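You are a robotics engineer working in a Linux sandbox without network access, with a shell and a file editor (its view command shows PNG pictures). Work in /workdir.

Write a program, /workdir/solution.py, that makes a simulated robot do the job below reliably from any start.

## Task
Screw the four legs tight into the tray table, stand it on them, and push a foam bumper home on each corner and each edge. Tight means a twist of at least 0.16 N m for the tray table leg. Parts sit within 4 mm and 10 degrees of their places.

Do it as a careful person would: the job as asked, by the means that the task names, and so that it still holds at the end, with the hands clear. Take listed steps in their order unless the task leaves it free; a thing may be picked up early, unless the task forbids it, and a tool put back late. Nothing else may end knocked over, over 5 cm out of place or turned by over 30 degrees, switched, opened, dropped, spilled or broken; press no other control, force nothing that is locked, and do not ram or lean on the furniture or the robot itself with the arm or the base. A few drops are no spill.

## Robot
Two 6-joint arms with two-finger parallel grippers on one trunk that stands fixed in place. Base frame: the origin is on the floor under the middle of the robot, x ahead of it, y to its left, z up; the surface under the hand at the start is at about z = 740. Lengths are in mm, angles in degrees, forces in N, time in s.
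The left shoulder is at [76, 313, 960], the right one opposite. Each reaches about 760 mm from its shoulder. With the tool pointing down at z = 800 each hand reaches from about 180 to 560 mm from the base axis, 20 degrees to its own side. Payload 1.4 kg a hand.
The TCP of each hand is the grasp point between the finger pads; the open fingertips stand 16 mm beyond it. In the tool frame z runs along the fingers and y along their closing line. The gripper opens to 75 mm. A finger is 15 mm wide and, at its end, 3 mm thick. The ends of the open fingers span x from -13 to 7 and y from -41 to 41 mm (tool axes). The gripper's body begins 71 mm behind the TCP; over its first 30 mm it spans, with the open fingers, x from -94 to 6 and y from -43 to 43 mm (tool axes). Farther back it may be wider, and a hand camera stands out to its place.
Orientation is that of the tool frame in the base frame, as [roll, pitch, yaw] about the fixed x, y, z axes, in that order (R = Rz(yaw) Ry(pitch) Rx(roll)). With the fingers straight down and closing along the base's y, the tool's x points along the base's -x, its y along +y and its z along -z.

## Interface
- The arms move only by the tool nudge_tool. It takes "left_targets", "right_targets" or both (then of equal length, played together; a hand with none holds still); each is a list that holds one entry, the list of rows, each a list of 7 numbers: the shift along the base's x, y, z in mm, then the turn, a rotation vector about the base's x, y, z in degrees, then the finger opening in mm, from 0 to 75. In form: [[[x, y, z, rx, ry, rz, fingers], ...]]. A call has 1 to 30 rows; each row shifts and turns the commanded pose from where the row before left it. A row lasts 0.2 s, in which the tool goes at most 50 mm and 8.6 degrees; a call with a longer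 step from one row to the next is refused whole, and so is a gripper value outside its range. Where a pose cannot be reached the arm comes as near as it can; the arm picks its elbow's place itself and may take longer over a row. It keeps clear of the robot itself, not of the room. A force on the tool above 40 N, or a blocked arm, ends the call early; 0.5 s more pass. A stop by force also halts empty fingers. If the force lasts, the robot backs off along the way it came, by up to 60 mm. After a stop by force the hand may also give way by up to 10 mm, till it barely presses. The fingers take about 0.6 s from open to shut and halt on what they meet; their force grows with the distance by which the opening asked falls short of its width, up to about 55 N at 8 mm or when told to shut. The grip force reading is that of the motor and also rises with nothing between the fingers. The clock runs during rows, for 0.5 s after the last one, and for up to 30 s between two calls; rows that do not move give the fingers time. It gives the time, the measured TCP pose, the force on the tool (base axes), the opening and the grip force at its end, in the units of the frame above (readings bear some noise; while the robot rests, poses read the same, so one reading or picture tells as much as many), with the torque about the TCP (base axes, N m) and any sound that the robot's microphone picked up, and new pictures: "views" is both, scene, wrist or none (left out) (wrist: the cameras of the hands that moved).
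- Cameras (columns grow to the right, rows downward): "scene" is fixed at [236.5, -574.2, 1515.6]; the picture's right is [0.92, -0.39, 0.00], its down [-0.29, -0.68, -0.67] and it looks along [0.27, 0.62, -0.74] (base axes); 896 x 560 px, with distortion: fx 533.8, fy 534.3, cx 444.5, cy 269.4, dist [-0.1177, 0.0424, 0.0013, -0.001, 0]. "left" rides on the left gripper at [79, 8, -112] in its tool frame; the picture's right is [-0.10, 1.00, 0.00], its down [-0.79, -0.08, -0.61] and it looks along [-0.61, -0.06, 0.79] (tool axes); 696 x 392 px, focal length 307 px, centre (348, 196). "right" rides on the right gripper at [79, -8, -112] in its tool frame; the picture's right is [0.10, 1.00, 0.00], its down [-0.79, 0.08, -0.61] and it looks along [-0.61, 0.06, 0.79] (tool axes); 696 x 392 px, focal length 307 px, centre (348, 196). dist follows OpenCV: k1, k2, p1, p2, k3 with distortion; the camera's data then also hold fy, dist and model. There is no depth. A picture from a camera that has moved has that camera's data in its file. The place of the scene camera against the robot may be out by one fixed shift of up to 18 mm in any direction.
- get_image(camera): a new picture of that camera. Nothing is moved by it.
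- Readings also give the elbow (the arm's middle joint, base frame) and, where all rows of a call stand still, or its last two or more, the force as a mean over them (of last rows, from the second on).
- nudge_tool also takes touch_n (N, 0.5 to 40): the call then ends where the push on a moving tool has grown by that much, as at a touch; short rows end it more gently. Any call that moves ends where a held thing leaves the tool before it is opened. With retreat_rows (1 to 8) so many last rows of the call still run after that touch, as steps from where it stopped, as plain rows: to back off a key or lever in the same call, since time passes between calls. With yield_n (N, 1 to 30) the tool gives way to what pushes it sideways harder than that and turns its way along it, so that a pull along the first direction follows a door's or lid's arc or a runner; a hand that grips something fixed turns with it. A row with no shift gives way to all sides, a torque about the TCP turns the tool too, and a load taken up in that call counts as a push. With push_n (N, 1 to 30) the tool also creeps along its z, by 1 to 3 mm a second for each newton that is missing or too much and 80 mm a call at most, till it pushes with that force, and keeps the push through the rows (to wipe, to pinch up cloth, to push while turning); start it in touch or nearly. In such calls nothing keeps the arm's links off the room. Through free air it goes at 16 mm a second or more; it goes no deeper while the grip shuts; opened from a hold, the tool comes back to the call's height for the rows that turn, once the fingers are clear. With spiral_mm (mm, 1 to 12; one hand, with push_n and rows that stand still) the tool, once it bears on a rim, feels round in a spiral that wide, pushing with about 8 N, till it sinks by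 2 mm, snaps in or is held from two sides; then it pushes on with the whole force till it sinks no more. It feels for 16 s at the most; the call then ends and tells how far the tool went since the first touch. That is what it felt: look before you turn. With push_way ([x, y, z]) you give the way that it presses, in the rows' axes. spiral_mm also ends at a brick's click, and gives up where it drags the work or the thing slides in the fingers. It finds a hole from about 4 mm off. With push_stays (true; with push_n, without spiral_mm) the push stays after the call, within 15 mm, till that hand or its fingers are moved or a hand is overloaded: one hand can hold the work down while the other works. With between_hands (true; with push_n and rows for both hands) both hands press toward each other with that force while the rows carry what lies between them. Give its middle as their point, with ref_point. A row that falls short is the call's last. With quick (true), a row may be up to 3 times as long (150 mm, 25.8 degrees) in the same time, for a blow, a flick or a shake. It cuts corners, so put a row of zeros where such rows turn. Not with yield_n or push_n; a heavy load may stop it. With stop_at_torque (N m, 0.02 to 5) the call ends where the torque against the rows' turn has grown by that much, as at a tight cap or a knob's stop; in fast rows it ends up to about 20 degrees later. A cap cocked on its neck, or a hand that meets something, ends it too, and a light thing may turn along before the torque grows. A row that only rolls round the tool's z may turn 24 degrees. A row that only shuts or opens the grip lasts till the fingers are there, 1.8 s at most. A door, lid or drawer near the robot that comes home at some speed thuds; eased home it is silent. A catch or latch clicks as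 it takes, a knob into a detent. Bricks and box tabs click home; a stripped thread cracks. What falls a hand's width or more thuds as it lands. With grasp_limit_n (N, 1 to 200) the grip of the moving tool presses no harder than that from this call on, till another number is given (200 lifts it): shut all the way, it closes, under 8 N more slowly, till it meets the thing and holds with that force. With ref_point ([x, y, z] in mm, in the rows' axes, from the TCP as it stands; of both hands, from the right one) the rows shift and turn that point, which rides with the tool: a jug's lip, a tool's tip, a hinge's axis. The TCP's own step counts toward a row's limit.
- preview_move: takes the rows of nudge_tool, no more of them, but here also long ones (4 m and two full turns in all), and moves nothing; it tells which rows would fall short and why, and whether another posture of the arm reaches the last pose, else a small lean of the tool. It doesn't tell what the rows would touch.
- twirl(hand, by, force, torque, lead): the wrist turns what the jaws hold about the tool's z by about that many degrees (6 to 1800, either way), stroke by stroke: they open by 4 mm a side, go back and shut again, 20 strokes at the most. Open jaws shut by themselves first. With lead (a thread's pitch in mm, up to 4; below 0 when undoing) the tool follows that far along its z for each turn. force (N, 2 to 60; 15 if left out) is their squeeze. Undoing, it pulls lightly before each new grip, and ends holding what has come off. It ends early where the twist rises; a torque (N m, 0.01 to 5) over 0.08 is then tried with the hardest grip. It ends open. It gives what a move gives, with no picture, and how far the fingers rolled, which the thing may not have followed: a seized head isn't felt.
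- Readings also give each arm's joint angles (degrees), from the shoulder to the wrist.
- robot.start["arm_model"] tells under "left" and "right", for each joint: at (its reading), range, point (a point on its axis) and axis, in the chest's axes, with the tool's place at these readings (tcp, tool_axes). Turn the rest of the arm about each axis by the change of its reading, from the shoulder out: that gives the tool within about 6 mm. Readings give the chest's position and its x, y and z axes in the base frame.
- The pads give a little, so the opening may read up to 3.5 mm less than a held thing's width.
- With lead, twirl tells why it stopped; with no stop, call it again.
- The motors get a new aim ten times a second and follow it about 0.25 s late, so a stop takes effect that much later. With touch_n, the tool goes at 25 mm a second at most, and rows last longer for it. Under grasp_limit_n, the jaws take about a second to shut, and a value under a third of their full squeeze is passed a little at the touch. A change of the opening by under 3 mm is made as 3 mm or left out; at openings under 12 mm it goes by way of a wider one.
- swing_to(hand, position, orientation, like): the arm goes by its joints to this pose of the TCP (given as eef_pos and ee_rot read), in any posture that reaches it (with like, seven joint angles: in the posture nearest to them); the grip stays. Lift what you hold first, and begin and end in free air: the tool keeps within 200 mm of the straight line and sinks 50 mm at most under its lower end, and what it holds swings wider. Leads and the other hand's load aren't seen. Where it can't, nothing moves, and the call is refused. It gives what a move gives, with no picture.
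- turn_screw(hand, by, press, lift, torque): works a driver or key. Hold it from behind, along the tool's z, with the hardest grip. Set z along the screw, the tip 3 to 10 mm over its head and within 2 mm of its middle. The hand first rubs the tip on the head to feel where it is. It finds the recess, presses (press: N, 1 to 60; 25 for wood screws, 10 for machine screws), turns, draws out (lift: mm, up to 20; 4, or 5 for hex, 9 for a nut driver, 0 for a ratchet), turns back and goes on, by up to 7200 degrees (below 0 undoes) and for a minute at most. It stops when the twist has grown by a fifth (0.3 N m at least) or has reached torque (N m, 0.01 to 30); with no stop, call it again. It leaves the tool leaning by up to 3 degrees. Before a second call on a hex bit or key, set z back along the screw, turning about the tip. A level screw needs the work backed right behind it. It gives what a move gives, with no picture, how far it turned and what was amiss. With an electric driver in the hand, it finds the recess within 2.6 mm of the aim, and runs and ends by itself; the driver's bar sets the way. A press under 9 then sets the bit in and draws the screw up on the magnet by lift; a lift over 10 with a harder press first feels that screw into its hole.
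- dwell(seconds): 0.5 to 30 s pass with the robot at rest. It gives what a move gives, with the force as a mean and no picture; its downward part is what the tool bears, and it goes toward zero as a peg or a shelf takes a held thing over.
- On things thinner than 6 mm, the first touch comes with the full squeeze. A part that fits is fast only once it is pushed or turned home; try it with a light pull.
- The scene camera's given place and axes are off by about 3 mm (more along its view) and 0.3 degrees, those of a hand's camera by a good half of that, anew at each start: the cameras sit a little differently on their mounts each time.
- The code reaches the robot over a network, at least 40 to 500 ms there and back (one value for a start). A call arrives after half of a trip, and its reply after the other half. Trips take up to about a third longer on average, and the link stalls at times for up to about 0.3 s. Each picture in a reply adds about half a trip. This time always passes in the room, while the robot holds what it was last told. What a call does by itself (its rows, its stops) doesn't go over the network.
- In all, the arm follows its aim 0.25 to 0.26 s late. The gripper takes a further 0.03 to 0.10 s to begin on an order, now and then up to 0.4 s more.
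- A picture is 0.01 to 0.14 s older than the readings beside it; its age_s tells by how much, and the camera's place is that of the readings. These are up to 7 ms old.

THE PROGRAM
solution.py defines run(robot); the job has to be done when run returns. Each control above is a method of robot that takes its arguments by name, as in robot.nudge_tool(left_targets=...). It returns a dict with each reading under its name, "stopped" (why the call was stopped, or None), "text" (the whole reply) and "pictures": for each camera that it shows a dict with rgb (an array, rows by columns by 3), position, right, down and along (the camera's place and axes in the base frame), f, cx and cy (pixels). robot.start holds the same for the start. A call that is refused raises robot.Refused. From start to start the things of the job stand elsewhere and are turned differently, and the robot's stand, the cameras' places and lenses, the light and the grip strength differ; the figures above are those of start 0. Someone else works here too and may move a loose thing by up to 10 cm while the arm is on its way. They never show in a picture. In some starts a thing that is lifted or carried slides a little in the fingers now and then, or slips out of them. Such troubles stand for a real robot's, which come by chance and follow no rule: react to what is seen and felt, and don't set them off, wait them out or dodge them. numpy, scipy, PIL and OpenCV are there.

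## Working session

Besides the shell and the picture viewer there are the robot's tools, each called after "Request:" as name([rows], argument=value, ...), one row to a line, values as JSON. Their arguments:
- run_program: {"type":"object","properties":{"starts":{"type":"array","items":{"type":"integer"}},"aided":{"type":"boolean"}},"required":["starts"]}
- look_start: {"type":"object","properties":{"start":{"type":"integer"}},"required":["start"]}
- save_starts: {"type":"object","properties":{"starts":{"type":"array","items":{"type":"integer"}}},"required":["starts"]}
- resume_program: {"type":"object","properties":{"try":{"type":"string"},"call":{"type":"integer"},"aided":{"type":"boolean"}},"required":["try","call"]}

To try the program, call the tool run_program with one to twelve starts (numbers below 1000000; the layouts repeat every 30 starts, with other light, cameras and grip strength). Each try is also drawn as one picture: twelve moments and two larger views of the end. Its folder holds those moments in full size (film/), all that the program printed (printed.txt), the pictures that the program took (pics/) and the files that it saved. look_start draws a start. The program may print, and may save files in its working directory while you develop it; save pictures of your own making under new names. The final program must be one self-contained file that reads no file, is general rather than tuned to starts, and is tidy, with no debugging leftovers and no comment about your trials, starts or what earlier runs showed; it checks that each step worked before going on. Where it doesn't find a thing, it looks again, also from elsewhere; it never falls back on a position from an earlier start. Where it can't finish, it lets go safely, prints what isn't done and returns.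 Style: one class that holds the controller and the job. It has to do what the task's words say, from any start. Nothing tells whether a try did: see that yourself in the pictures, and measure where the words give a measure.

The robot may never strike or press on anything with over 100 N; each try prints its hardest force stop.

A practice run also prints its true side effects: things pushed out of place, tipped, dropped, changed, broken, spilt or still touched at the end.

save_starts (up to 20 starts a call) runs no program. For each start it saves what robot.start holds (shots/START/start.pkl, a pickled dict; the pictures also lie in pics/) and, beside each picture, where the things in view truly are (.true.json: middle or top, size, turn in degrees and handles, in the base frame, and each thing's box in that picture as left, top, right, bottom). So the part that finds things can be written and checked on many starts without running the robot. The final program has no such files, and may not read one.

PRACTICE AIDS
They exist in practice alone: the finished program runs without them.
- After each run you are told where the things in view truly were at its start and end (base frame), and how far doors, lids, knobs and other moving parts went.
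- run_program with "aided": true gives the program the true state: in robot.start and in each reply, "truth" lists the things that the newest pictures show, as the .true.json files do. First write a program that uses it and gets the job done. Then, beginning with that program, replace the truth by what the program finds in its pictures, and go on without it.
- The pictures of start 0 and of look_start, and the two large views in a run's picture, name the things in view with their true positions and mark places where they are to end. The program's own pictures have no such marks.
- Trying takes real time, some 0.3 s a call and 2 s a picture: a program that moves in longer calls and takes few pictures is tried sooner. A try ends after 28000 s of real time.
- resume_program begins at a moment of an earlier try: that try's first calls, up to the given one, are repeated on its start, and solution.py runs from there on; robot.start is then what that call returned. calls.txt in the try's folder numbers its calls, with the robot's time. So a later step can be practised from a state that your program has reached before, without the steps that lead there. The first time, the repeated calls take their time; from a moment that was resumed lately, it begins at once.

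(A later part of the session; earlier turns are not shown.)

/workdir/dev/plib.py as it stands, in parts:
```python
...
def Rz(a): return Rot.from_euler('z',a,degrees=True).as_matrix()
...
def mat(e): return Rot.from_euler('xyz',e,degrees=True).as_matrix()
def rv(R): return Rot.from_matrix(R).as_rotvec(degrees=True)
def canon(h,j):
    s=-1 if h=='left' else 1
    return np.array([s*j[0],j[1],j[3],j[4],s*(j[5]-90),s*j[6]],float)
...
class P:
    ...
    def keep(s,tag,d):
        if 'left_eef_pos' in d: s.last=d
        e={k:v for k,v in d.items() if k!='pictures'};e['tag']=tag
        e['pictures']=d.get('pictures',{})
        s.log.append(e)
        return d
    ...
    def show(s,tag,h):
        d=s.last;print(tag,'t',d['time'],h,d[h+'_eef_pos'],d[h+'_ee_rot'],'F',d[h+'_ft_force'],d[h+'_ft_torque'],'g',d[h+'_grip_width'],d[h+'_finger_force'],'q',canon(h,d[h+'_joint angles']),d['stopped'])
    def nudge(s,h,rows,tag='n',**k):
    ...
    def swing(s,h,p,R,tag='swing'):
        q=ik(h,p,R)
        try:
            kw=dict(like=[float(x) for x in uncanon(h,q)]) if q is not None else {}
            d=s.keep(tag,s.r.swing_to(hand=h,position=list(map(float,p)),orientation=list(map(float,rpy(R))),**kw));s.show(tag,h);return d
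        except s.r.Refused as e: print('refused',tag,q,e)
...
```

View /workdir/pics/a.png

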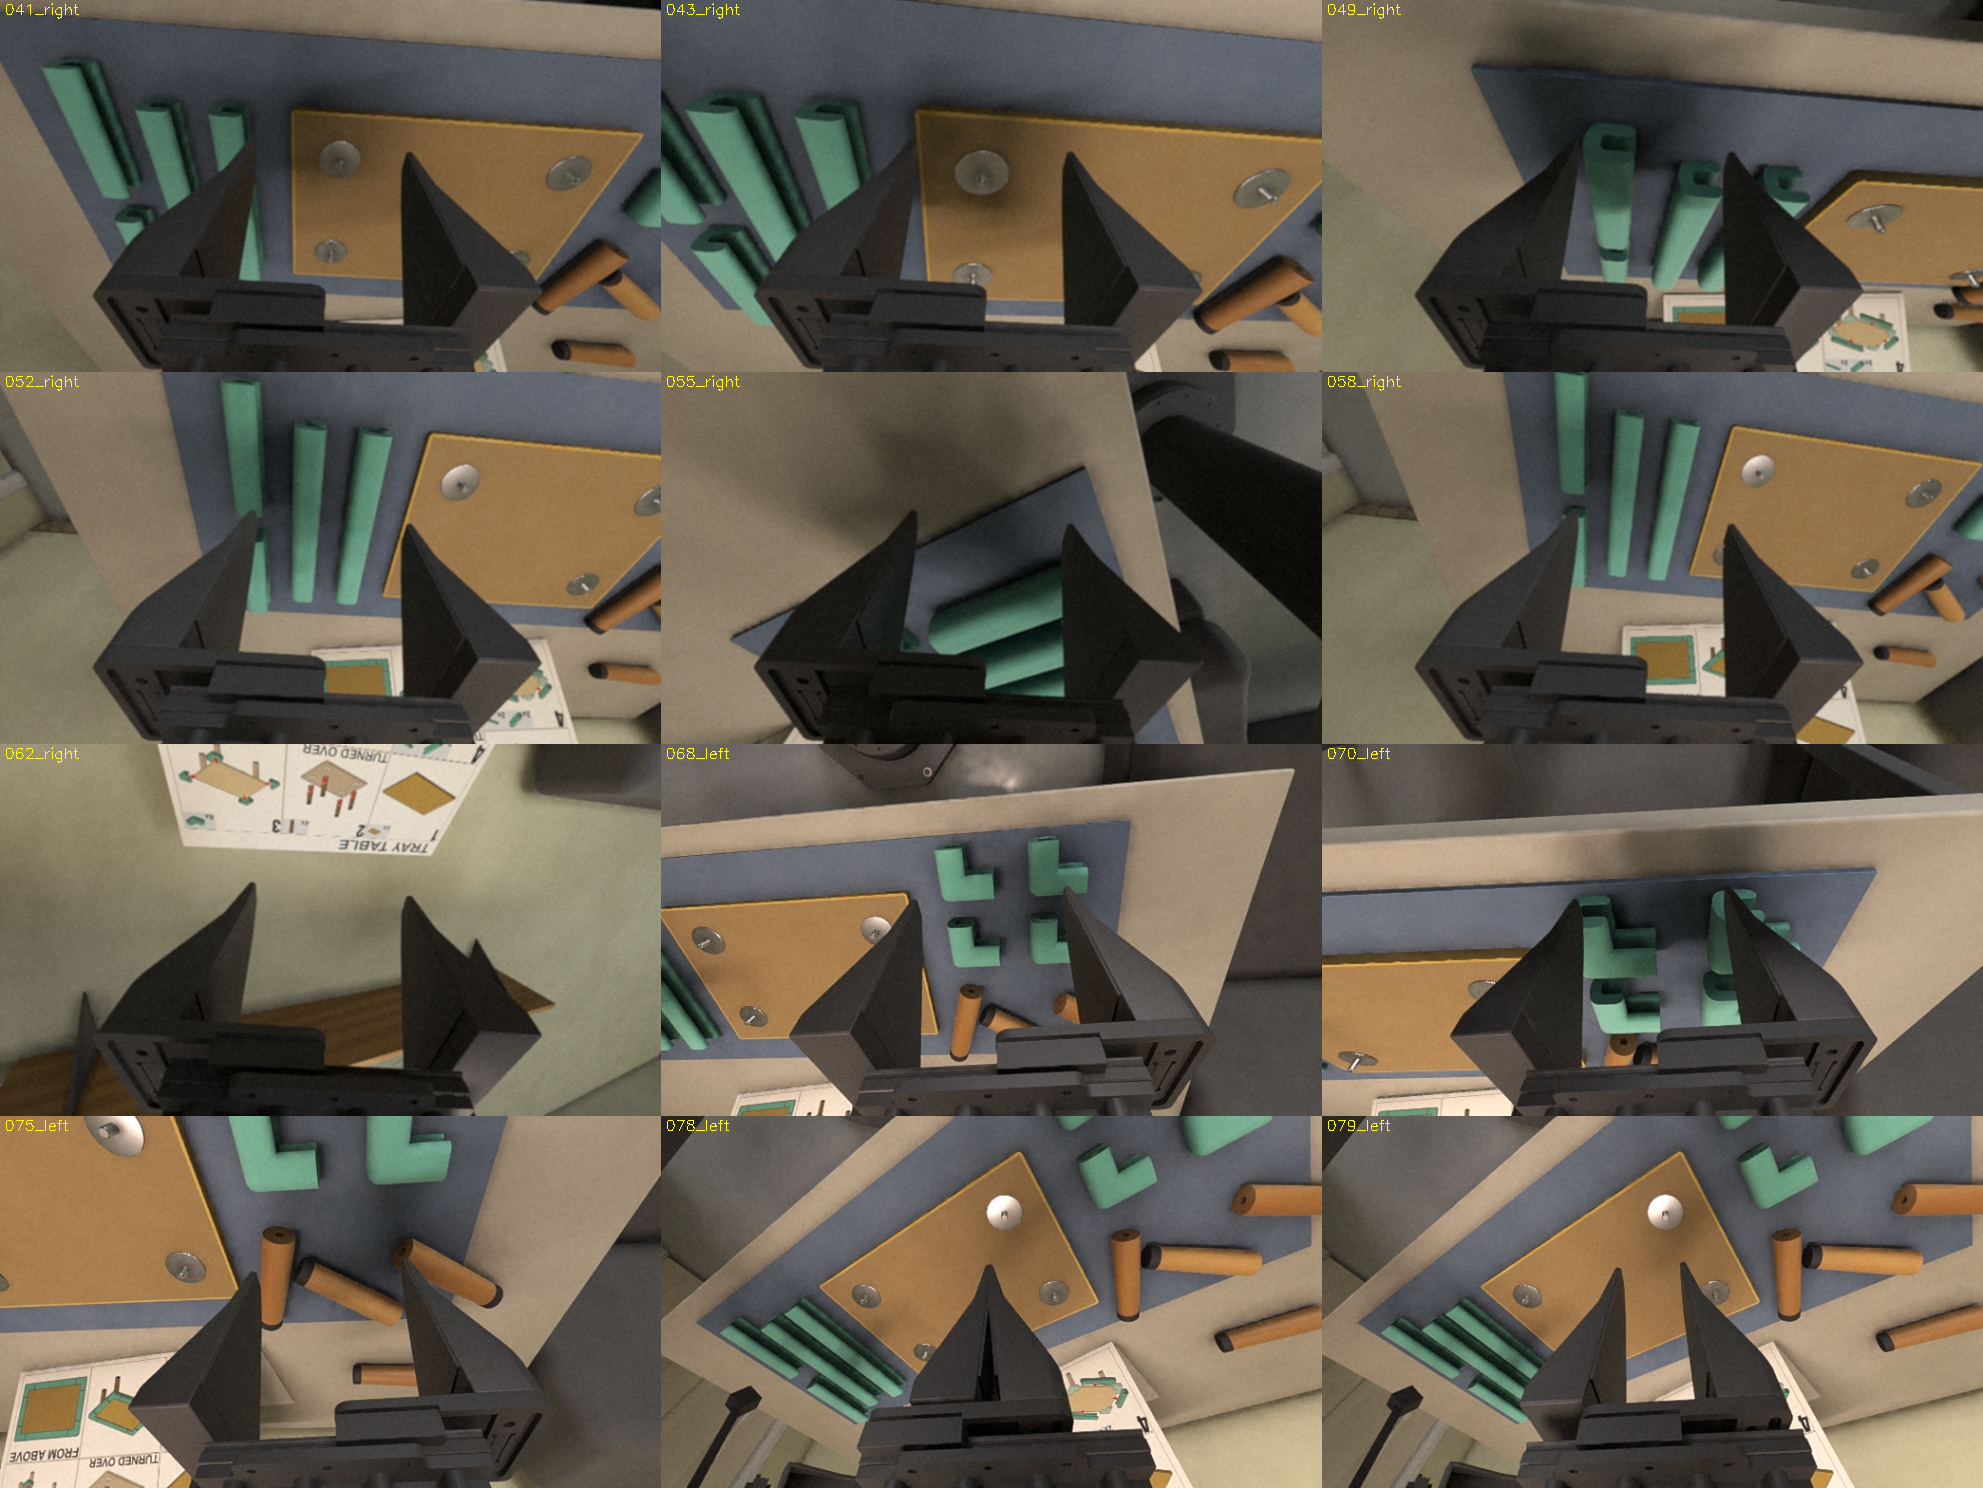

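```bash
cd /workdir; cat > dev/c0.py <<'E'
import pickle,numpy as np,cv2
for s in range(0,30,3):
    st=pickle.load(open(f'shots/{s}/start.pkl','rb'))
    print(s,[(c,p['rgb'].shape,p['f'],p['cx'],p['cy'],p.get('dist')) for c,p in st['pictures'].items()])
ims=[]
for s in range(30):
    for c in (['left'] if s%2 else ['right']):
        ims.append(cv2.resize(cv2.imread(f'shots/{s}/pics/000_{c}.png'),None,fx=.55,fy=.55,interpolation=cv2.INTER_AREA))
cv2.imwrite('pics/a.png',np.vstack([np.hstack(ims[i*5:i*5+5]) for i in range(6)]))
im=cv2.imread('runs/004_start0/pics/049_right.png')
a=cv2.resize(im[100:300,240:640],None,fx=4,fy=4,interpolation=cv2.INTER_CUBIC)
im=cv2.imread('runs/004_start0/pics/070_left.png')
b=cv2.resize(im[130:360,0:400],None,fx=4,fy=4,interpolation=cv2.INTER_CUBIC)
cv2.imwrite('pics/b.png',np.clip(np.vstack([a,b])*1.4,0,255).astype(np.uint8))
E
python3 dev/c0.py
```

```text
0 [('scene', (560, 896, 3), 533.8, 444.5, 269.4, array([-0.1177,  0.0424,  0.0013, -0.001 ,  0.    ])), ('right', (392, 696, 3), 306.7, 348.0, 196.0, None), ('left', (392, 696, 3), 306.7, 348.0, 196.0, None)]
3 [('scene', (560, 896, 3), 695.9, 444.5, 269.4, array([-0.1177,  0.0424,  0.0013, -0.001 ,  0.    ])), ('right', (392, 696, 3), 306.7, 348.0, 196.0, None), ('left', (392, 696, 3), 306.7, 348.0, 196.0, None)]
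6 [('scene', (560, 896, 3), 695.9, 444.5, 269.4, array([-0.1177,  0.0424,  0.0013, -0.001 ,  0.    ])), ('right', (392, 696, 3), 306.7, 348.0, 196.0, None), ('left', (392, 696, 3), 306.7, 348.0, 196.0, None)]
9 [('scene', (560, 896, 3), 624.5, 444.5, 269.4, array([-0.1177,  0.0424,  0.0013, -0.001 ,  0.    ])), ('right', (392, 696, 3), 306.7, 348.0, 196.0, None), ('left', (392, 696, 3), 306.7, 348.0, 196.0, None)]
12 [('scene', (560, 896, 3), 695.9, 444.5, 269.4, array([-0.1177,  0.0424,  0.0013, -0.001 ,  0.    ])), ('right', (392, 696, 3), 306.7, 348.0, 196.0, None), ('left', (392, 696, 3), 306.7, 348.0, 196.0, None)]
15 [('scene', (560, 896, 3), 695.9, 444.5, 269.4, array([-0.1177,  0.0424,  0.0013, -0.001 ,  0.    ])), ('right', (392, 696, 3), 306.7, 348.0, 196.0, None), ('left', (392, 696, 3), 306.7, 348.0, 196.0, None)]
18 [('scene', (560, 896, 3), 695.9, 444.5, 269.4, array([-0.1177,  0.0424,  0.0013, -0.001 ,  0.    ])), ('right', (392, 696, 3), 306.7, 348.0, 196.0, None), ('left', (392, 696, 3), 306.7, 348.0, 196.0, None)]
21 [('scene', (560, 896, 3), 695.9, 444.5, 269.4, array([-0.1177,  0.0424,  0.0013, -0.001 ,  0.    ])), ('right', (392, 696, 3), 306.7, 348.0, 196.0, None), ('left', (392, 696, 3), 306.7, 348.0, 196.0, None)]
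24 [('scene', (560, 896, 3), 560.2, 444.5, 269.4, array([-0.1177,  0.0424,  0.0013, -0.001 ,  0.    ])), ('right', (392, 696, 3), 306.7, 348.0, 196.0, None), ('left', (392, 696, 3), 306.7, 348.0, 196.0, None)]
27 [('scene', (560, 896, 3), 695.9, 444.5, 269.4, array([-0.1177,  0.0424,  0.0013, -0.001 ,  0.    ])), ('right', (392, 696, 3), 306.7, 348.0, 196.0, None), ('left', (392, 696, 3), 306.7, 348.0, 196.0, None)]
```

View /workdir/pics/a.png

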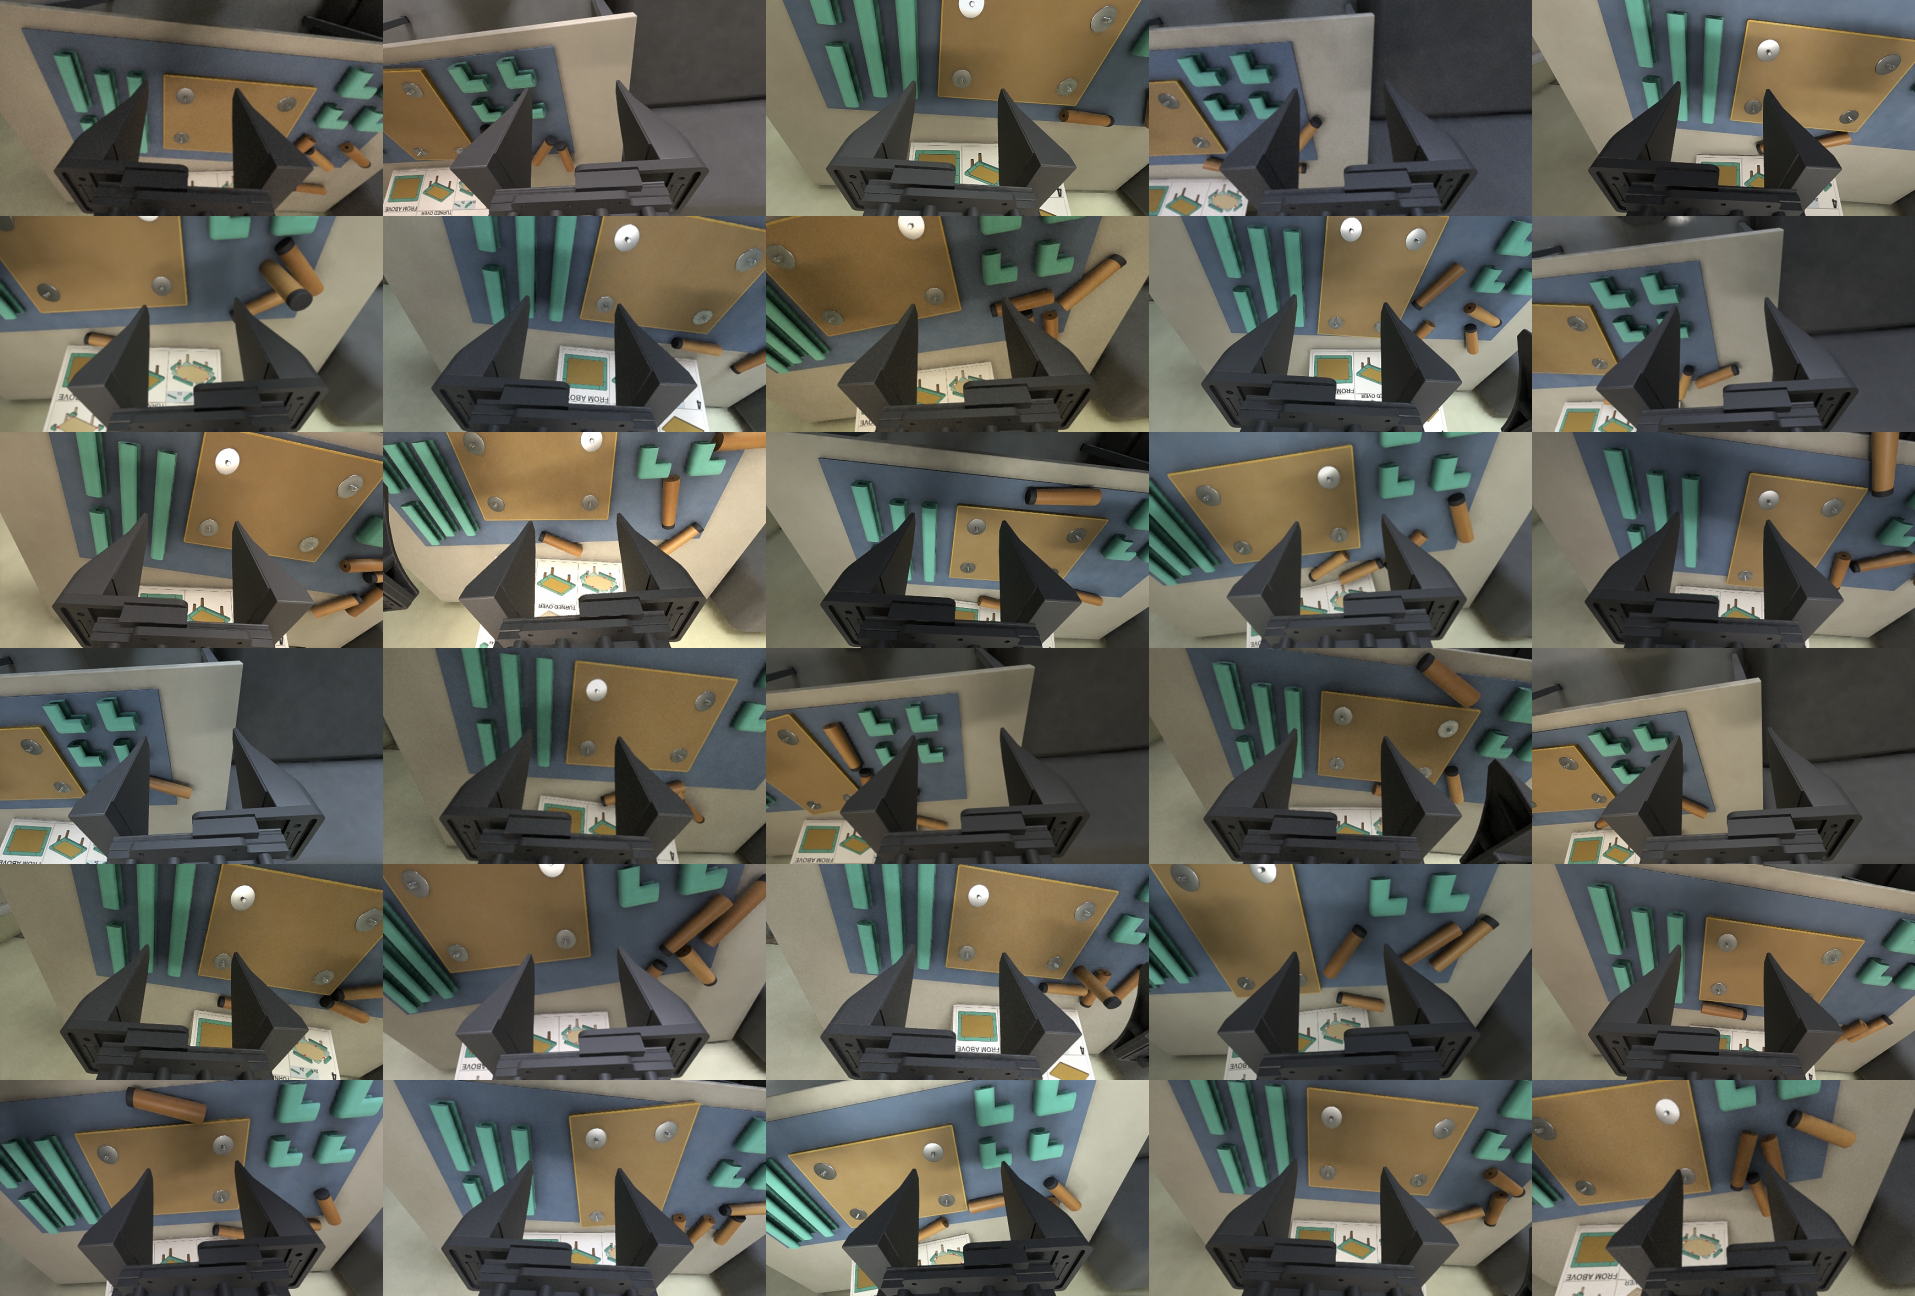

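View /workdir/pics/b.png

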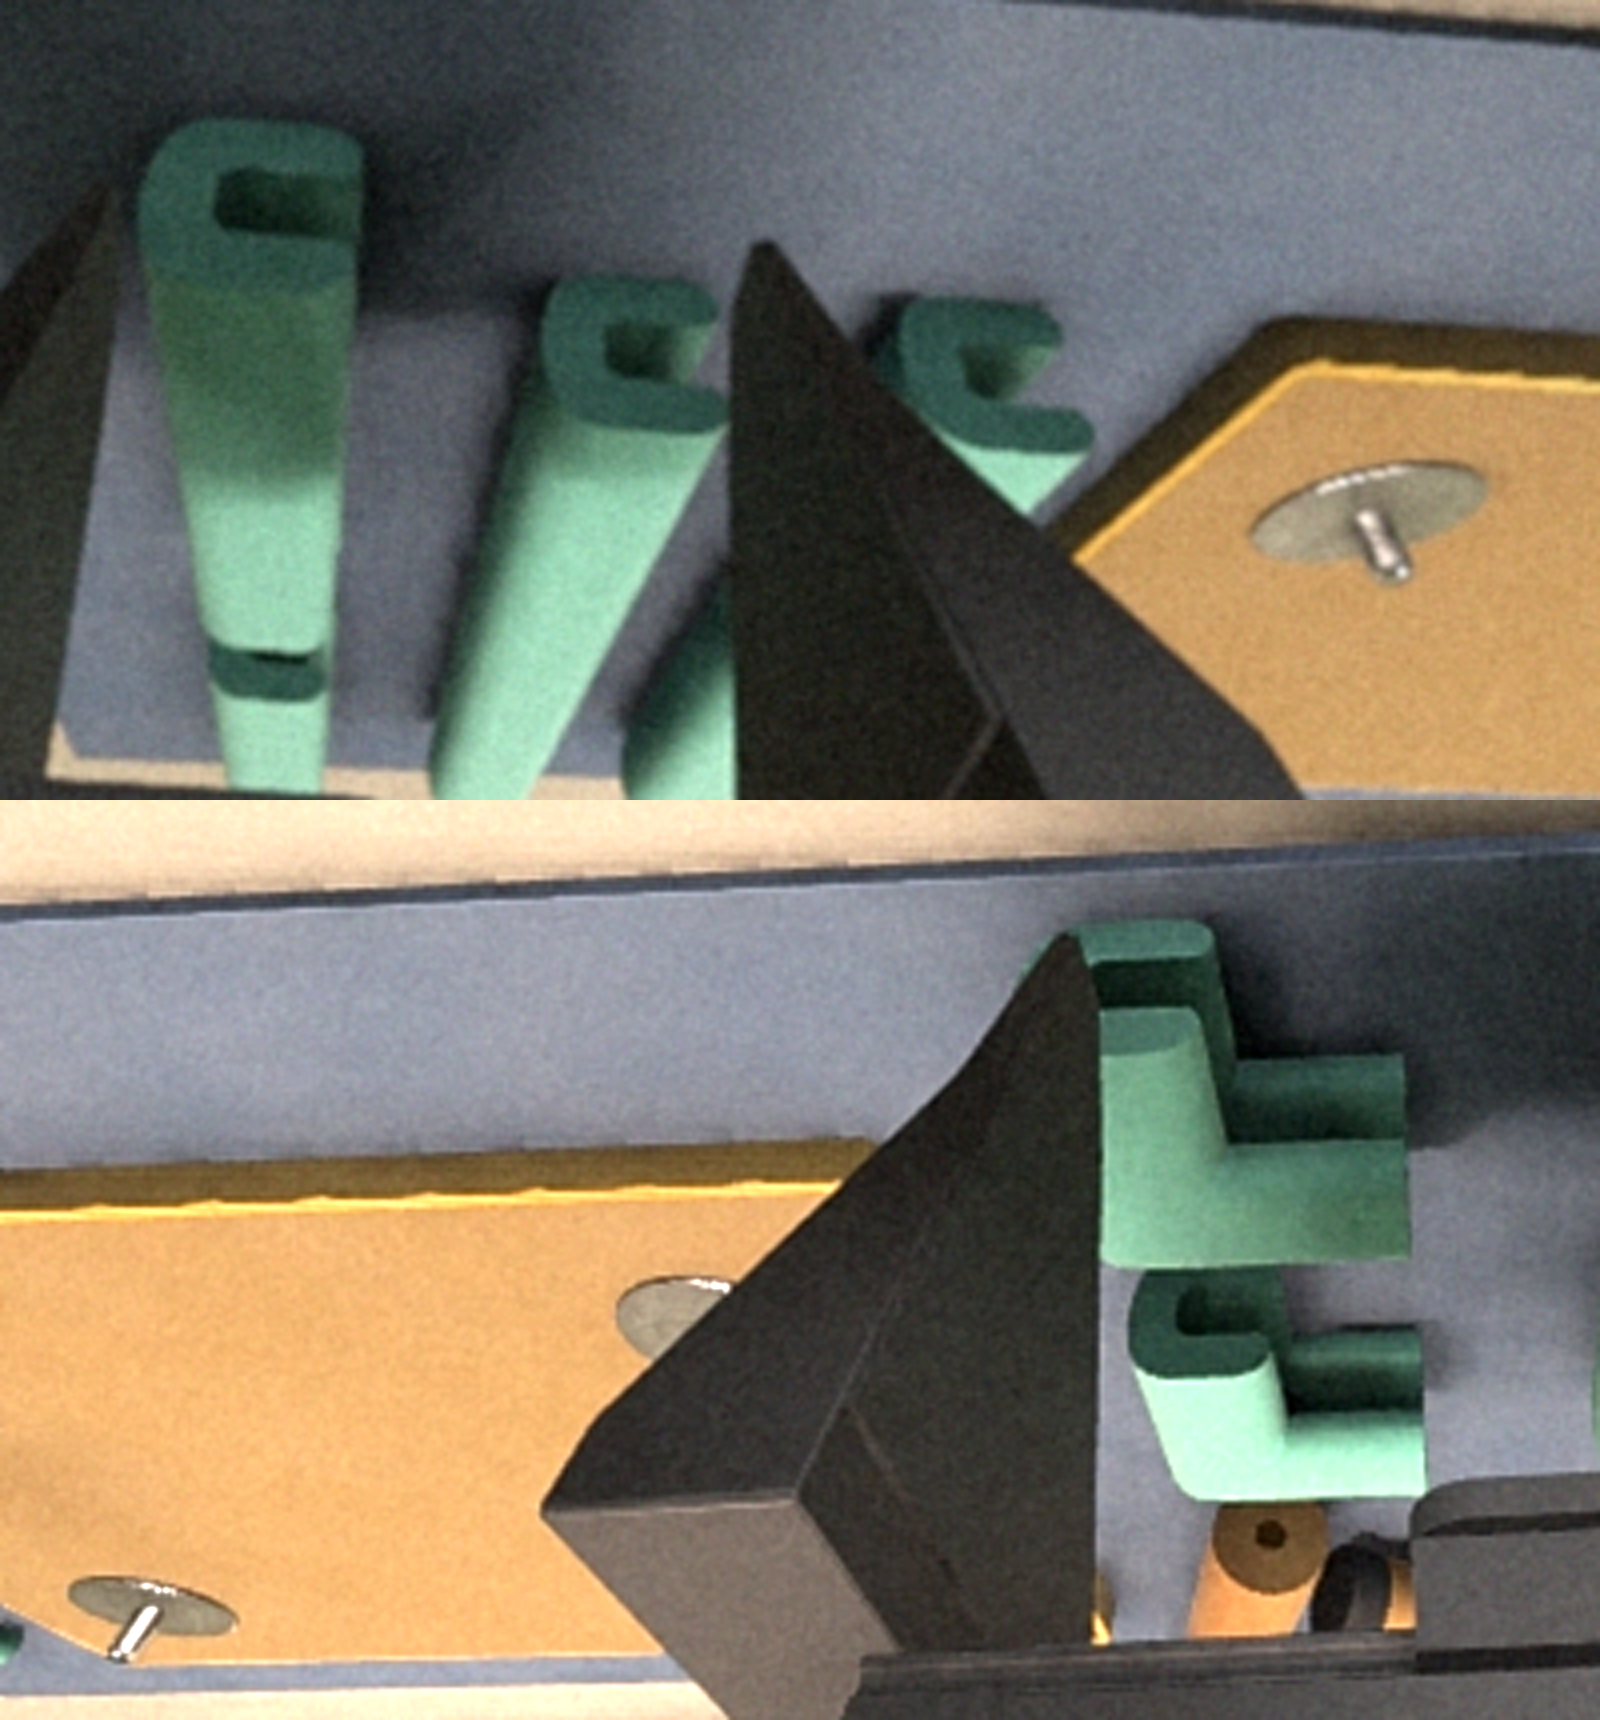

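```bash
cd /workdir; cat > dev/c1.py <<'E'
import numpy as np,cv2
tiles=[]
for s in range(30):
    for c in (['left'] if s%2 else ['right']):
        im=cv2.GaussianBlur(cv2.imread(f'shots/{s}/pics/000_{c}.png').astype(np.float32),(0,0),1.0)+4
        B,G,R=im[...,0],im[...,1],im[...,2]
        a=np.log(R/G);b=np.log(B/G);ok=G>30
        H=np.histogram2d(b[ok],a[ok],bins=(280,280),range=((-1.0,0.6),(-0.9,0.7)))[0]
        t=cv2.applyColorMap(np.clip(np.log1p(H)*40,0,255).astype(np.uint8),cv2.COLORMAP_INFERNO)
        for k in np.arange(-1,1,.25):
            col=(0,255,0) if abs(k)<.01 else (70,70,70)
            x=int((k+.9)*175);y=int((k+1)*175)
            if 0<=x<280:t[::3,x]=col
            if 0<=y<280:t[y,::3]=col
        cv2.putText(t,str(s),(3,14),0,.5,(255,255,255));tiles.append(t)
cv2.imwrite('pics/a.png',np.vstack([np.hstack(tiles[i*6:i*6+6]) for i in range(5)]))
E
python3 dev/c1.py
```

```text
(no output)
```

View /workdir/pics/a.png

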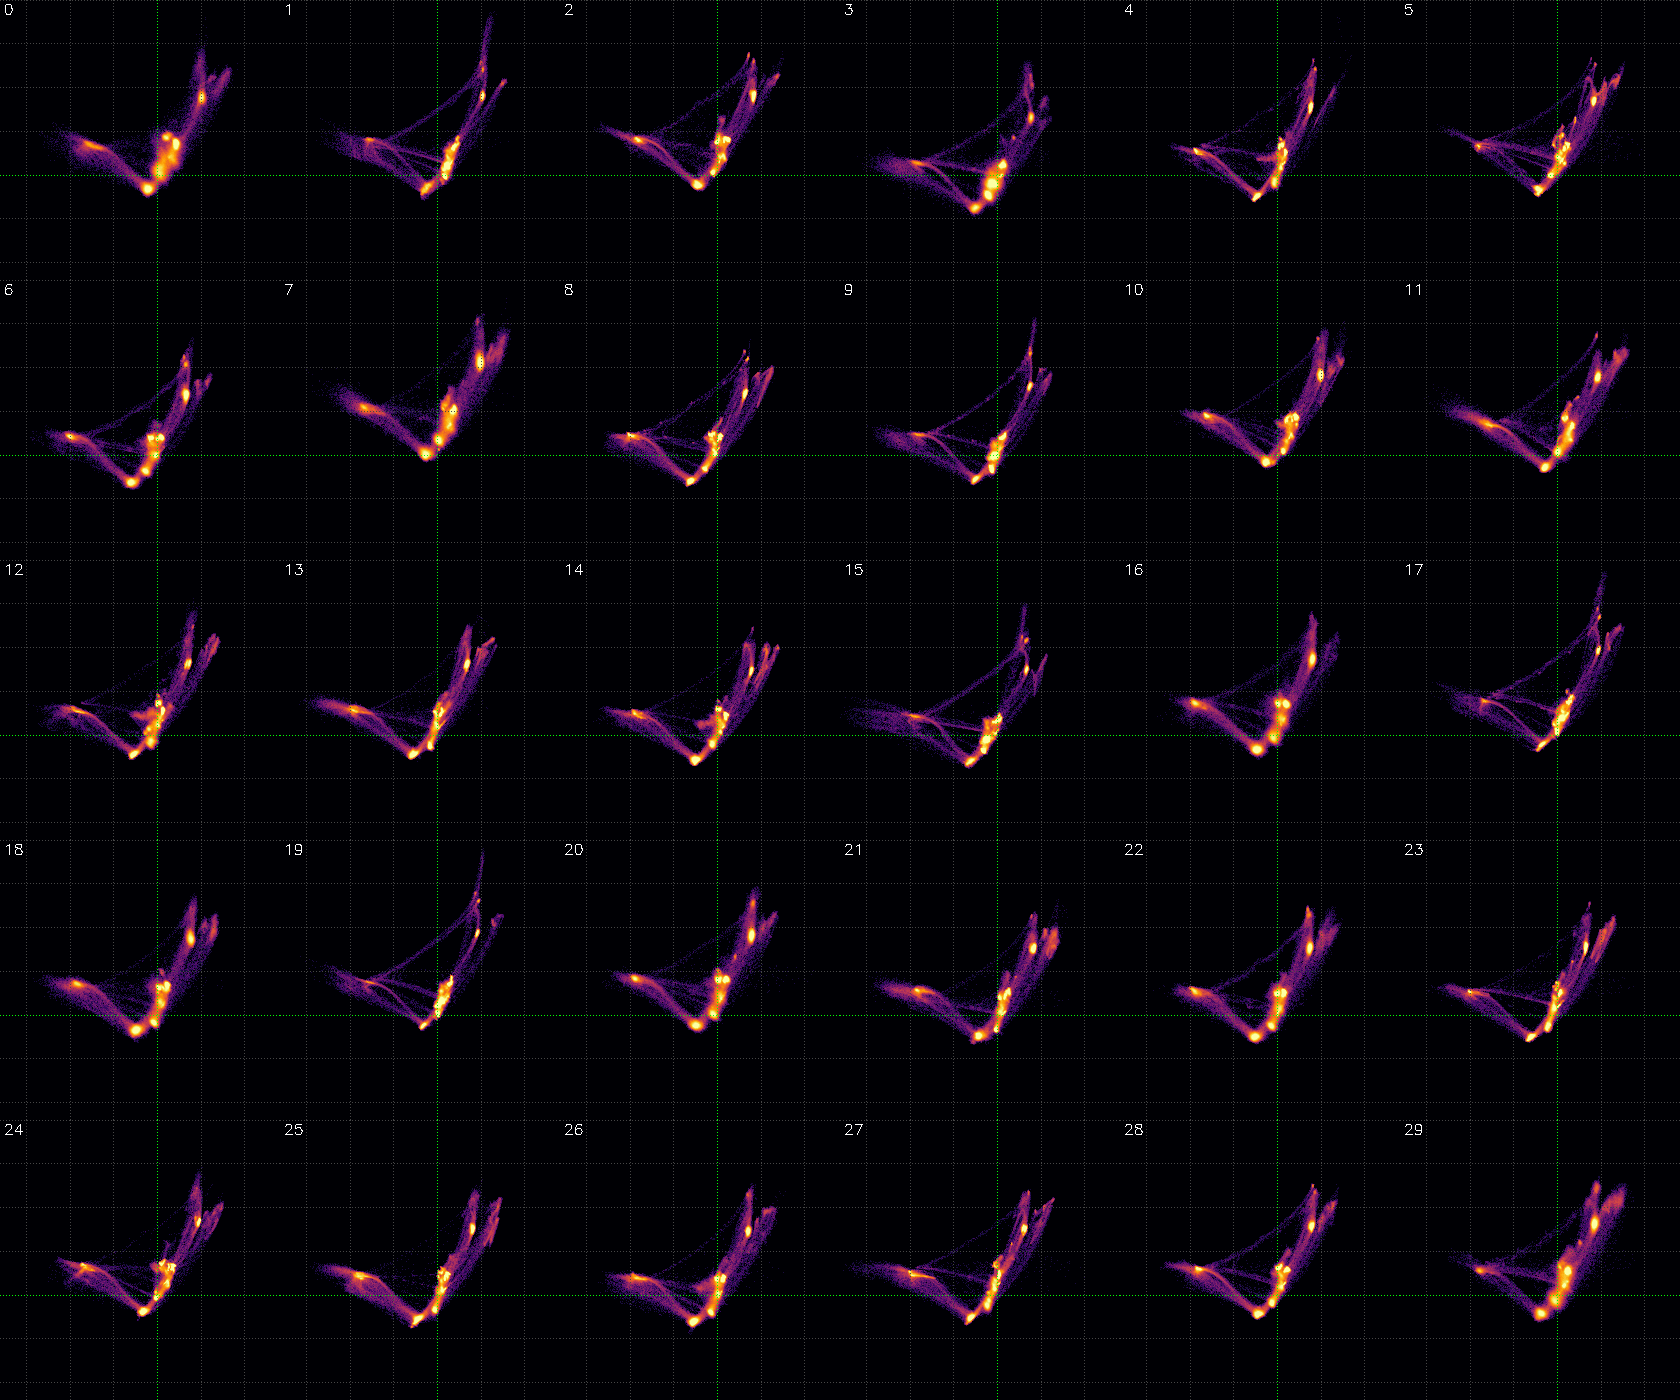

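```bash
cd /workdir; cat > dev/v0.py <<'E'
import numpy as np,cv2,pickle,json
from scipy.spatial.transform import Rotation as Rot
from scipy import ndimage
import sys; sys.path.insert(0,'/workdir/dev')
from plib import *
def T(R=np.eye(3),p=(0,0,0)):
    M=np.eye(4);M[:3,:3]=R;M[:3,3]=p;return M
def ap(M,P): return P@M[:3,:3].T+M[:3,3]
def rot(v): return Rot.from_rotvec(v,degrees=True).as_matrix()
def box(x,y,z): return np.array([[a,b,c] for a in x for b in y for c in z],float)
def disc(r,z,n=32,c=(0,0)):
    t=np.arange(n)*2*np.pi/n;return np.array([[c[0]+r*np.cos(a),c[1]+r*np.sin(a),b] for a in t for b in z])
class Pic:
    def __init__(s,p,wb=None):
        s.rgb=p['rgb'].astype(np.float32);s.p=p
        R=np.array([p['right'],p['down'],p['along']]).T;u,_,v=np.linalg.svd(R)
        s.C=T(u@v,p['position']);s.h,s.w=s.rgb.shape[:2]
        im=cv2.GaussianBlur(s.rgb,(0,0),1.0)+4
        s.a=np.log(im[...,0]/im[...,1]);s.b=np.log(im[...,2]/im[...,1]);s.g=im[...,1]
        if wb is None:
            ok=s.g>30
            H=np.histogram2d(s.a[ok],s.b[ok],bins=(100,100),range=((-.5,.5),(-.5,.5)))[0]
            H=ndimage.gaussian_filter(H,1.2)
            pk=np.argwhere((H==ndimage.maximum_filter(H,5))&(H>H.max()*.04))*.01-.495
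            pk=pk[pk[:,0]>-.3]
            wb=pk[np.argmax(pk[:,1]-pk[:,0])]
        s.wb=wb;a=s.a-wb[0];b=s.b-wb[1]
        s.cls=np.zeros((s.h,s.w),np.uint8)
        s.cls[(b-a>-.1)&(a<.05)&(a>-.12)]=1
        s.cls[(a<-.15)&(b<-.08)]=2
        w=(a-b>.62)&(a>.18)
        s.cls[w]=3
        s.cls[w&(a>.36)&(a>.15-.33*b)]=4
    def proj(s,P,C=None):
        C=s.C if C is None else C
        X=(P-C[:3,3])@C[:3,:3];z=np.maximum(X[:,2],5)
        x,y=X[:,0]/z,X[:,1]/z;p=s.p
        if 'dist' in p:
            k1,k2,p1,p2,k3=p['dist'];r=x*x+y*y;g=1+k1*r+k2*r*r
            x,y=x*g+2*p1*x*y+p2*(r+2*x*x),y*g+p1*(r+2*y*y)+2*p2*x*y
        return np.c_[p['f']*x+p['cx']-.5,p.get('fy',p['f'])*y+p['cy']-.5]
def contour(pic,parts,M,step=4):
    hulls=[];out=[]
    for V in parts:
        W=ap(M,V);uv=pic.proj(W)
        i=cv2.convexHull(uv.astype(np.float32),returnPoints=False).ravel();hulls.append(uv[i].astype(np.float32))
        z=((W-pic.C[:3,3])@pic.C[:3,2])
        e=uv[np.roll(i,-1)]-uv[i];L=np.linalg.norm(e,axis=1);cum=np.r_[0,np.cumsum(L)]
        t=np.arange(step/2,cum[-1],step);k=np.searchsorted(cum,t)-1;f=(t-cum[k])/L[k]
        a,b=i[k],np.roll(i,-1)[k]
        f=f/z[b]/(f/z[b]+(1-f)/z[a])
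        P=V[a]+f[:,None]*(V[b]-V[a]);n=np.c_[e[k,1],-e[k,0]]/L[k,None]
        ok=(z[a]>5)&(z[b]>5)
        out.append((P[ok],n[ok]))
    Ps=[];Ns=[]
    for j,(P,n) in enumerate(out):
        uv=pic.proj(ap(M,P))+n*.7;ok=(uv[:,0]>3)&(uv[:,0]<pic.w-4)&(uv[:,1]>3)&(uv[:,1]<pic.h-4)
        for k,hh in enumerate(hulls):
            if k!=j:
                e=np.roll(hh,-1,0)-hh
                ok&=~(((uv[:,None]-hh)*np.c_[e[:,1],-e[:,0]]).sum(2)<0).all(1)
        Ps.append(P[ok]);Ns.append(n[ok])
    return np.vstack(Ps),np.vstack(Ns)
def samp(im,uv): return cv2.remap(im,uv[...,0].astype(np.float32),uv[...,1].astype(np.float32),cv2.INTER_LINEAR,borderMode=cv2.BORDER_REPLICATE)
def edges(pic,uv,n,mask,K,block):
    t=np.arange(-K-4,K+4.1,1.0);pts=uv[:,None]+n[:,None]*t[None,:,None]
    m=samp(mask,pts);bl=samp(block,pts)
    sc=sum(m[:,4-j:len(t)-4-j]-m[:,4+j:len(t)-4+j] for j in(1,2,3))/3
    tt=t[4:-4];k=np.argmax(sc-.3*np.abs(tt)/K,1);r=np.arange(len(uv));ok=(sc[r,k]>.6)&(bl[r,k+6]<.1)&(bl[r,k+2]<.1)
    d=tt[k]
    for it in range(2):
        t2=np.arange(-3,3.1,.5);c=samp(pic.rgb,uv[:,None]+n[:,None]*(d[:,None]+t2)[...,None])
        c=np.stack([c[...,0]-c[...,1],c[...,2]-c[...,1],c[...,1]*.35],-1)
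        ci,co=c[:,:2].mean(1),c[:,-2:].mean(1);e=ci-co
        u=np.clip(((c-co[:,None])*e[:,None]).sum(2)/((e*e).sum(1)[:,None]+1e-6),0,1)
        d=d+(u[:,2:-2].sum(1)*.5-2.25)
    return uv+n*d[:,None],ok
def prof(n=5):
    t=np.linspace(0,np.pi/2,n)
    top=[(-11+10-10*np.cos(a),6.5+10*np.sin(a)) for a in t]+[(15+4*np.cos(a),12.5+4*np.sin(a)) for a in t]+[(15+4*np.cos(a),10-4*np.sin(a)) for a in t]
    top=np.array(top);back=np.array([[-11,6.5],[0,6.5],[0,-6.5],[-11,-6.5]])
    return [top,top*[1,-1],back]
def edgeb(L): return [np.array([[x,y,z] for x in(-L/2,L/2) for y,z in p]) for p in prof()]
def cornerb(): 
    A=[np.array([[x,y,z] for y,z in p for x in(y,49)]) for p in prof()];return A+[a[:,[1,0,2]] for a in A]
def gripmask(pic):
    a=pic.a-pic.wb[0];b=pic.b-pic.wb[1]
    m=np.zeros((pic.h,pic.w),np.uint8)
    pts=np.array([[262,140],[275,150],[270,280],[420,280],[420,155],[436,155],[575,300],[540,392],[130,392],[92,305],[150,235]])
    if pic.hand=='left': pts[:,0]=696-pts[:,0]
    cv2.fillPoly(m,[pts],1);return cv2.dilate(m,np.ones((15,15),np.uint8)).astype(np.float32)
def draw(pic,objs,sc=2):
    im=cv2.resize(np.clip(pic.rgb[...,::-1]*1.2,0,255).astype(np.uint8),None,fx=sc,fy=sc,interpolation=cv2.INTER_CUBIC)
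    for o in objs:
        P,n=contour(pic,o['parts'],o['M'])
        for u in pic.proj(ap(o['M'],P)): cv2.circle(im,(int((u[0]+.5)*sc),int((u[1]+.5)*sc)),0,(0,0,255),-1)
    return im
def world(things,PX=120,PY=70):
    objs=[]
    for t in things:
        c=np.array(t['centre']);n=t['name']
        if 'board' in n: objs.append(dict(parts=[box((-420,420),(-175,175),(-6,0))],M=T(Rz(t['yaw']),[c[0],c[1],746]),cls=1,name=n))
        if 'top' in n:
            M=T(Rz(t['yaw']),[c[0],c[1],752])
            objs.append(dict(parts=[np.vstack([box((-165,165),(-115,115),(-4.5,4.5)),box((-163.5,163.5),(-113.5,113.5),(-6,6))])],M=M,cls=3,name=n))
            for i in(-1,1):
                for j in(-1,1): objs.append(dict(parts=[disc(20,(6,8),c=(i*PX,j*PY))],M=M,cls=-3,name='plate'))
        if 'edge' in n: objs.append(dict(parts=edgeb(t['size'][0]),M=T(Rz(t['yaw']),c+[0,-4,.5]),cls=2,name=n))
        if 'corner' in n: objs.append(dict(parts=cornerb(),M=T(Rz(t['yaw']+45),c+[10.5,-10.5,.5]),cls=2,name=n))
    return objs
def fit(pic,objs,block):
    masks={k:(pic.cls==k).astype(np.float32) for k in(1,2,3)};masks[-3]=1-masks[3]
    lab=np.zeros((pic.h,pic.w),np.uint8)
    for o in sorted(objs,key=lambda o:o['M'][2,3]):
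        for V in o['parts']: cv2.fillConvexPoly(lab,cv2.convexHull(np.clip(pic.proj(ap(o['M'],V)),-9000,9000).astype(np.int32)),max(o['cls'],0))
    sc=0
    for k in(2,3):
        sc=sc+cv2.matchTemplate(cv2.copyMakeBorder((lab==k).astype(np.float32),45,45,45,45,cv2.BORDER_REPLICATE),(masks[k]-.5)*(1-block),cv2.TM_CCORR)
    y,x=np.unravel_index(np.argmax(sc),sc.shape);f=pic.p['f']
    pic.C=pic.C@T(rot(np.degrees([-(y-45)/f,(x-45)/f,0])*.85))
    for K in(24,16,10,6,4,3,2):
        ms=[]
        for o in objs:
            P,n=contour(pic,o['parts'],o['M'])
            if not len(P): continue
            W=ap(o['M'],P);q,ok=edges(pic,pic.proj(W),n,masks[o['cls']],K,block);ms.append((W[ok],n[ok],q[ok]));o['m']=(P[ok],n[ok],q[ok])
        W,n,q=[np.vstack(x) for x in zip(*ms)]
        for it in range(3):
            r=((pic.proj(W)-q)*n).sum(1);J=np.stack([((pic.proj(W,pic.C@T(rot(e[3:]),e[:3]))-q)*n).sum(1)-r for e in np.eye(6)*.01],1)/.01
            w=1/(1+(r/(K/4))**2);x=-np.linalg.solve(J.T@(J*w[:,None])+np.eye(6)*(1 if K>8 else .01),J.T@(w*r));pic.C=pic.C@T(rot(x[3:]),x[:3])
    return len(r),np.median(np.abs(r))
def things_of(s):
    th={}
    for c in('scene','left','right'):
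        for t in json.load(open(f'/workdir/shots/{s}/pics/000_{c}.true.json'))['things']: th[t['name'],tuple(t['centre'])]=t
    return list(th.values())
def err(pic,C0,d,h):
    H=T(mat(d[h+'_ee_rot']),d[h+'_eef_pos']);H2=pic.C@np.linalg.inv(C0)@H
    return H2[:3,3]-H[:3,3],rv(H2[:3,:3]@H[:3,:3].T),rv(H[:3,:3].T@H2[:3,:3])
if __name__=='__main__':
    log=pickle.load(open('runs/004_start0/log.pkl','rb'));objs=world(things_of(0));ims=[]
    for e in log:
        if 'time' in e: d=e
        for h,p in e['pictures'].items():
            if h=='scene': continue
            pic=Pic(p);pic.hand=h;C0=pic.C.copy()
            try: res=fit(pic,objs,gripmask(pic))
            except Exception as ex: print('fail',ex);continue
            print(h,res[0],round(res[1],2),canon(h,d[h+'_joint angles']),*err(pic,C0,d,h));ims.append(draw(pic,objs))
    cv2.imwrite('pics/a.png',np.vstack([ims[5],ims[-6]]))
E
python3 dev/v0.py
```

```text
right 745 0.53 [44.6 17.3 88.9 73.7  0.2 43.7] [-1.6 -1.8 -2. ] [ 0.2  1.1 -0.7] [-0.2  1.1  0.7]
left 473 0.39 [39.   4.  95.5 80.  -0.1 38.2] [-2.7 -4.1 -7. ] [-1.9 -1.   1.6] [ 1.9 -1.  -1.6]
right 708 0.51 [44.1 18.3 88.  74.9  0.2 42.1] [-1.4 -3.  -1.6] [ 0.   1.3 -0.8] [-0.1  1.3  0.8]
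right 707 0.4 [37.6 28.6 87.8 65.8  0.2 38.6] [-0.3 -3.  -2.8] [ 0.1  1.4 -1.1] [-0.1  1.5  1.1]
right 596 0.43 [37.5 34.4 93.8 50.   0.2 37.1] [-0.4 -4.5 -1.7] [ 0.2  1.5 -0.7] [-0.2  1.5  0.7]
right 763 0.67 [37.4 30.  78.1 69.7  0.2 36.8] [ 0.8 -2.6 -3.6] [ 0.3  1.2 -0.9] [-0.3  1.2  0.9]
right 474 0.34 [ 10.1   1.4 147.8  12.8   3.4   9.5] [ 0.  -0.9 -1.7] [ 1.6  0.9 -0.1] [-1.4  0.9  0.6]
right 780 0.37 [16.3 16.4 93.2 68.6  0.6 15.3] [-0.9 -1.8 -2.4] [ 1.1 -0.1 -0.9] [-1.  -0.2  0.9]
right 115 0.34 [ -7.4  21.1 121.1  38.8   1.2 -63.5] [-1.4 -1.9 -6.7] [ 5.8 -0.3 -1.4] [-3.  -5.1  1.3]
right 841 0.36 [16.6 16.2 81.2 81.1  0.2 11.9] [-2.2 -0.8 -2.1] [ 1.2  0.  -0.2] [-1.2 -0.1  0.3]
fail not enough values to unpack (expected 3, got 0)
fail not enough values to unpack (expected 3, got 0)
left 646 0.55 [  7.6  12.1 100.1  78.3  -1.    9.1] [-2.7  2.3 -2. ] [-1.3 -0.1  1.8] [ 1.6 -0.1 -1.5]
left 412 0.3 [  7.5   3.2 143.6  26.9  -0.    6.5] [-4.2  2.4 -0.3] [-1.9  1.6  1.2] [ 1.7  1.7 -1.4]
left 431 0.45 [ 6.7 23.5 81.7 67.3  0.4  6.2] [-6.7  4.8 -2. ] [-1.6 -0.6  1.2] [ 1.5 -0.6 -1.4]
left 392 0.29 [ 5.8 29.5 83.3 61.   0.8  5.7] [-8.6  4.8 -1.1] [-1.8  0.1  1. ] [ 1.7  0.1 -1.1]
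left 579 0.4 [-21.   20.1  80.6  80.1   0.9   7.6] [-4.5  7.3 -2. ] [-1.   0.6  1.9] [ 1.1 -0.  -1.8]
left 527 0.31 [-21.   20.1  80.6  80.3   0.9   7.8] [-5.8  7.6 -2.7] [-1.   0.2  1.8] [ 1.  -0.4 -1.8]
left 543 0.38 [-21.   20.   80.6  80.3   0.9   7.9] [-5.6  7.3 -2.6] [-1.   0.2  1.9] [ 1.  -0.3 -1.8]
```

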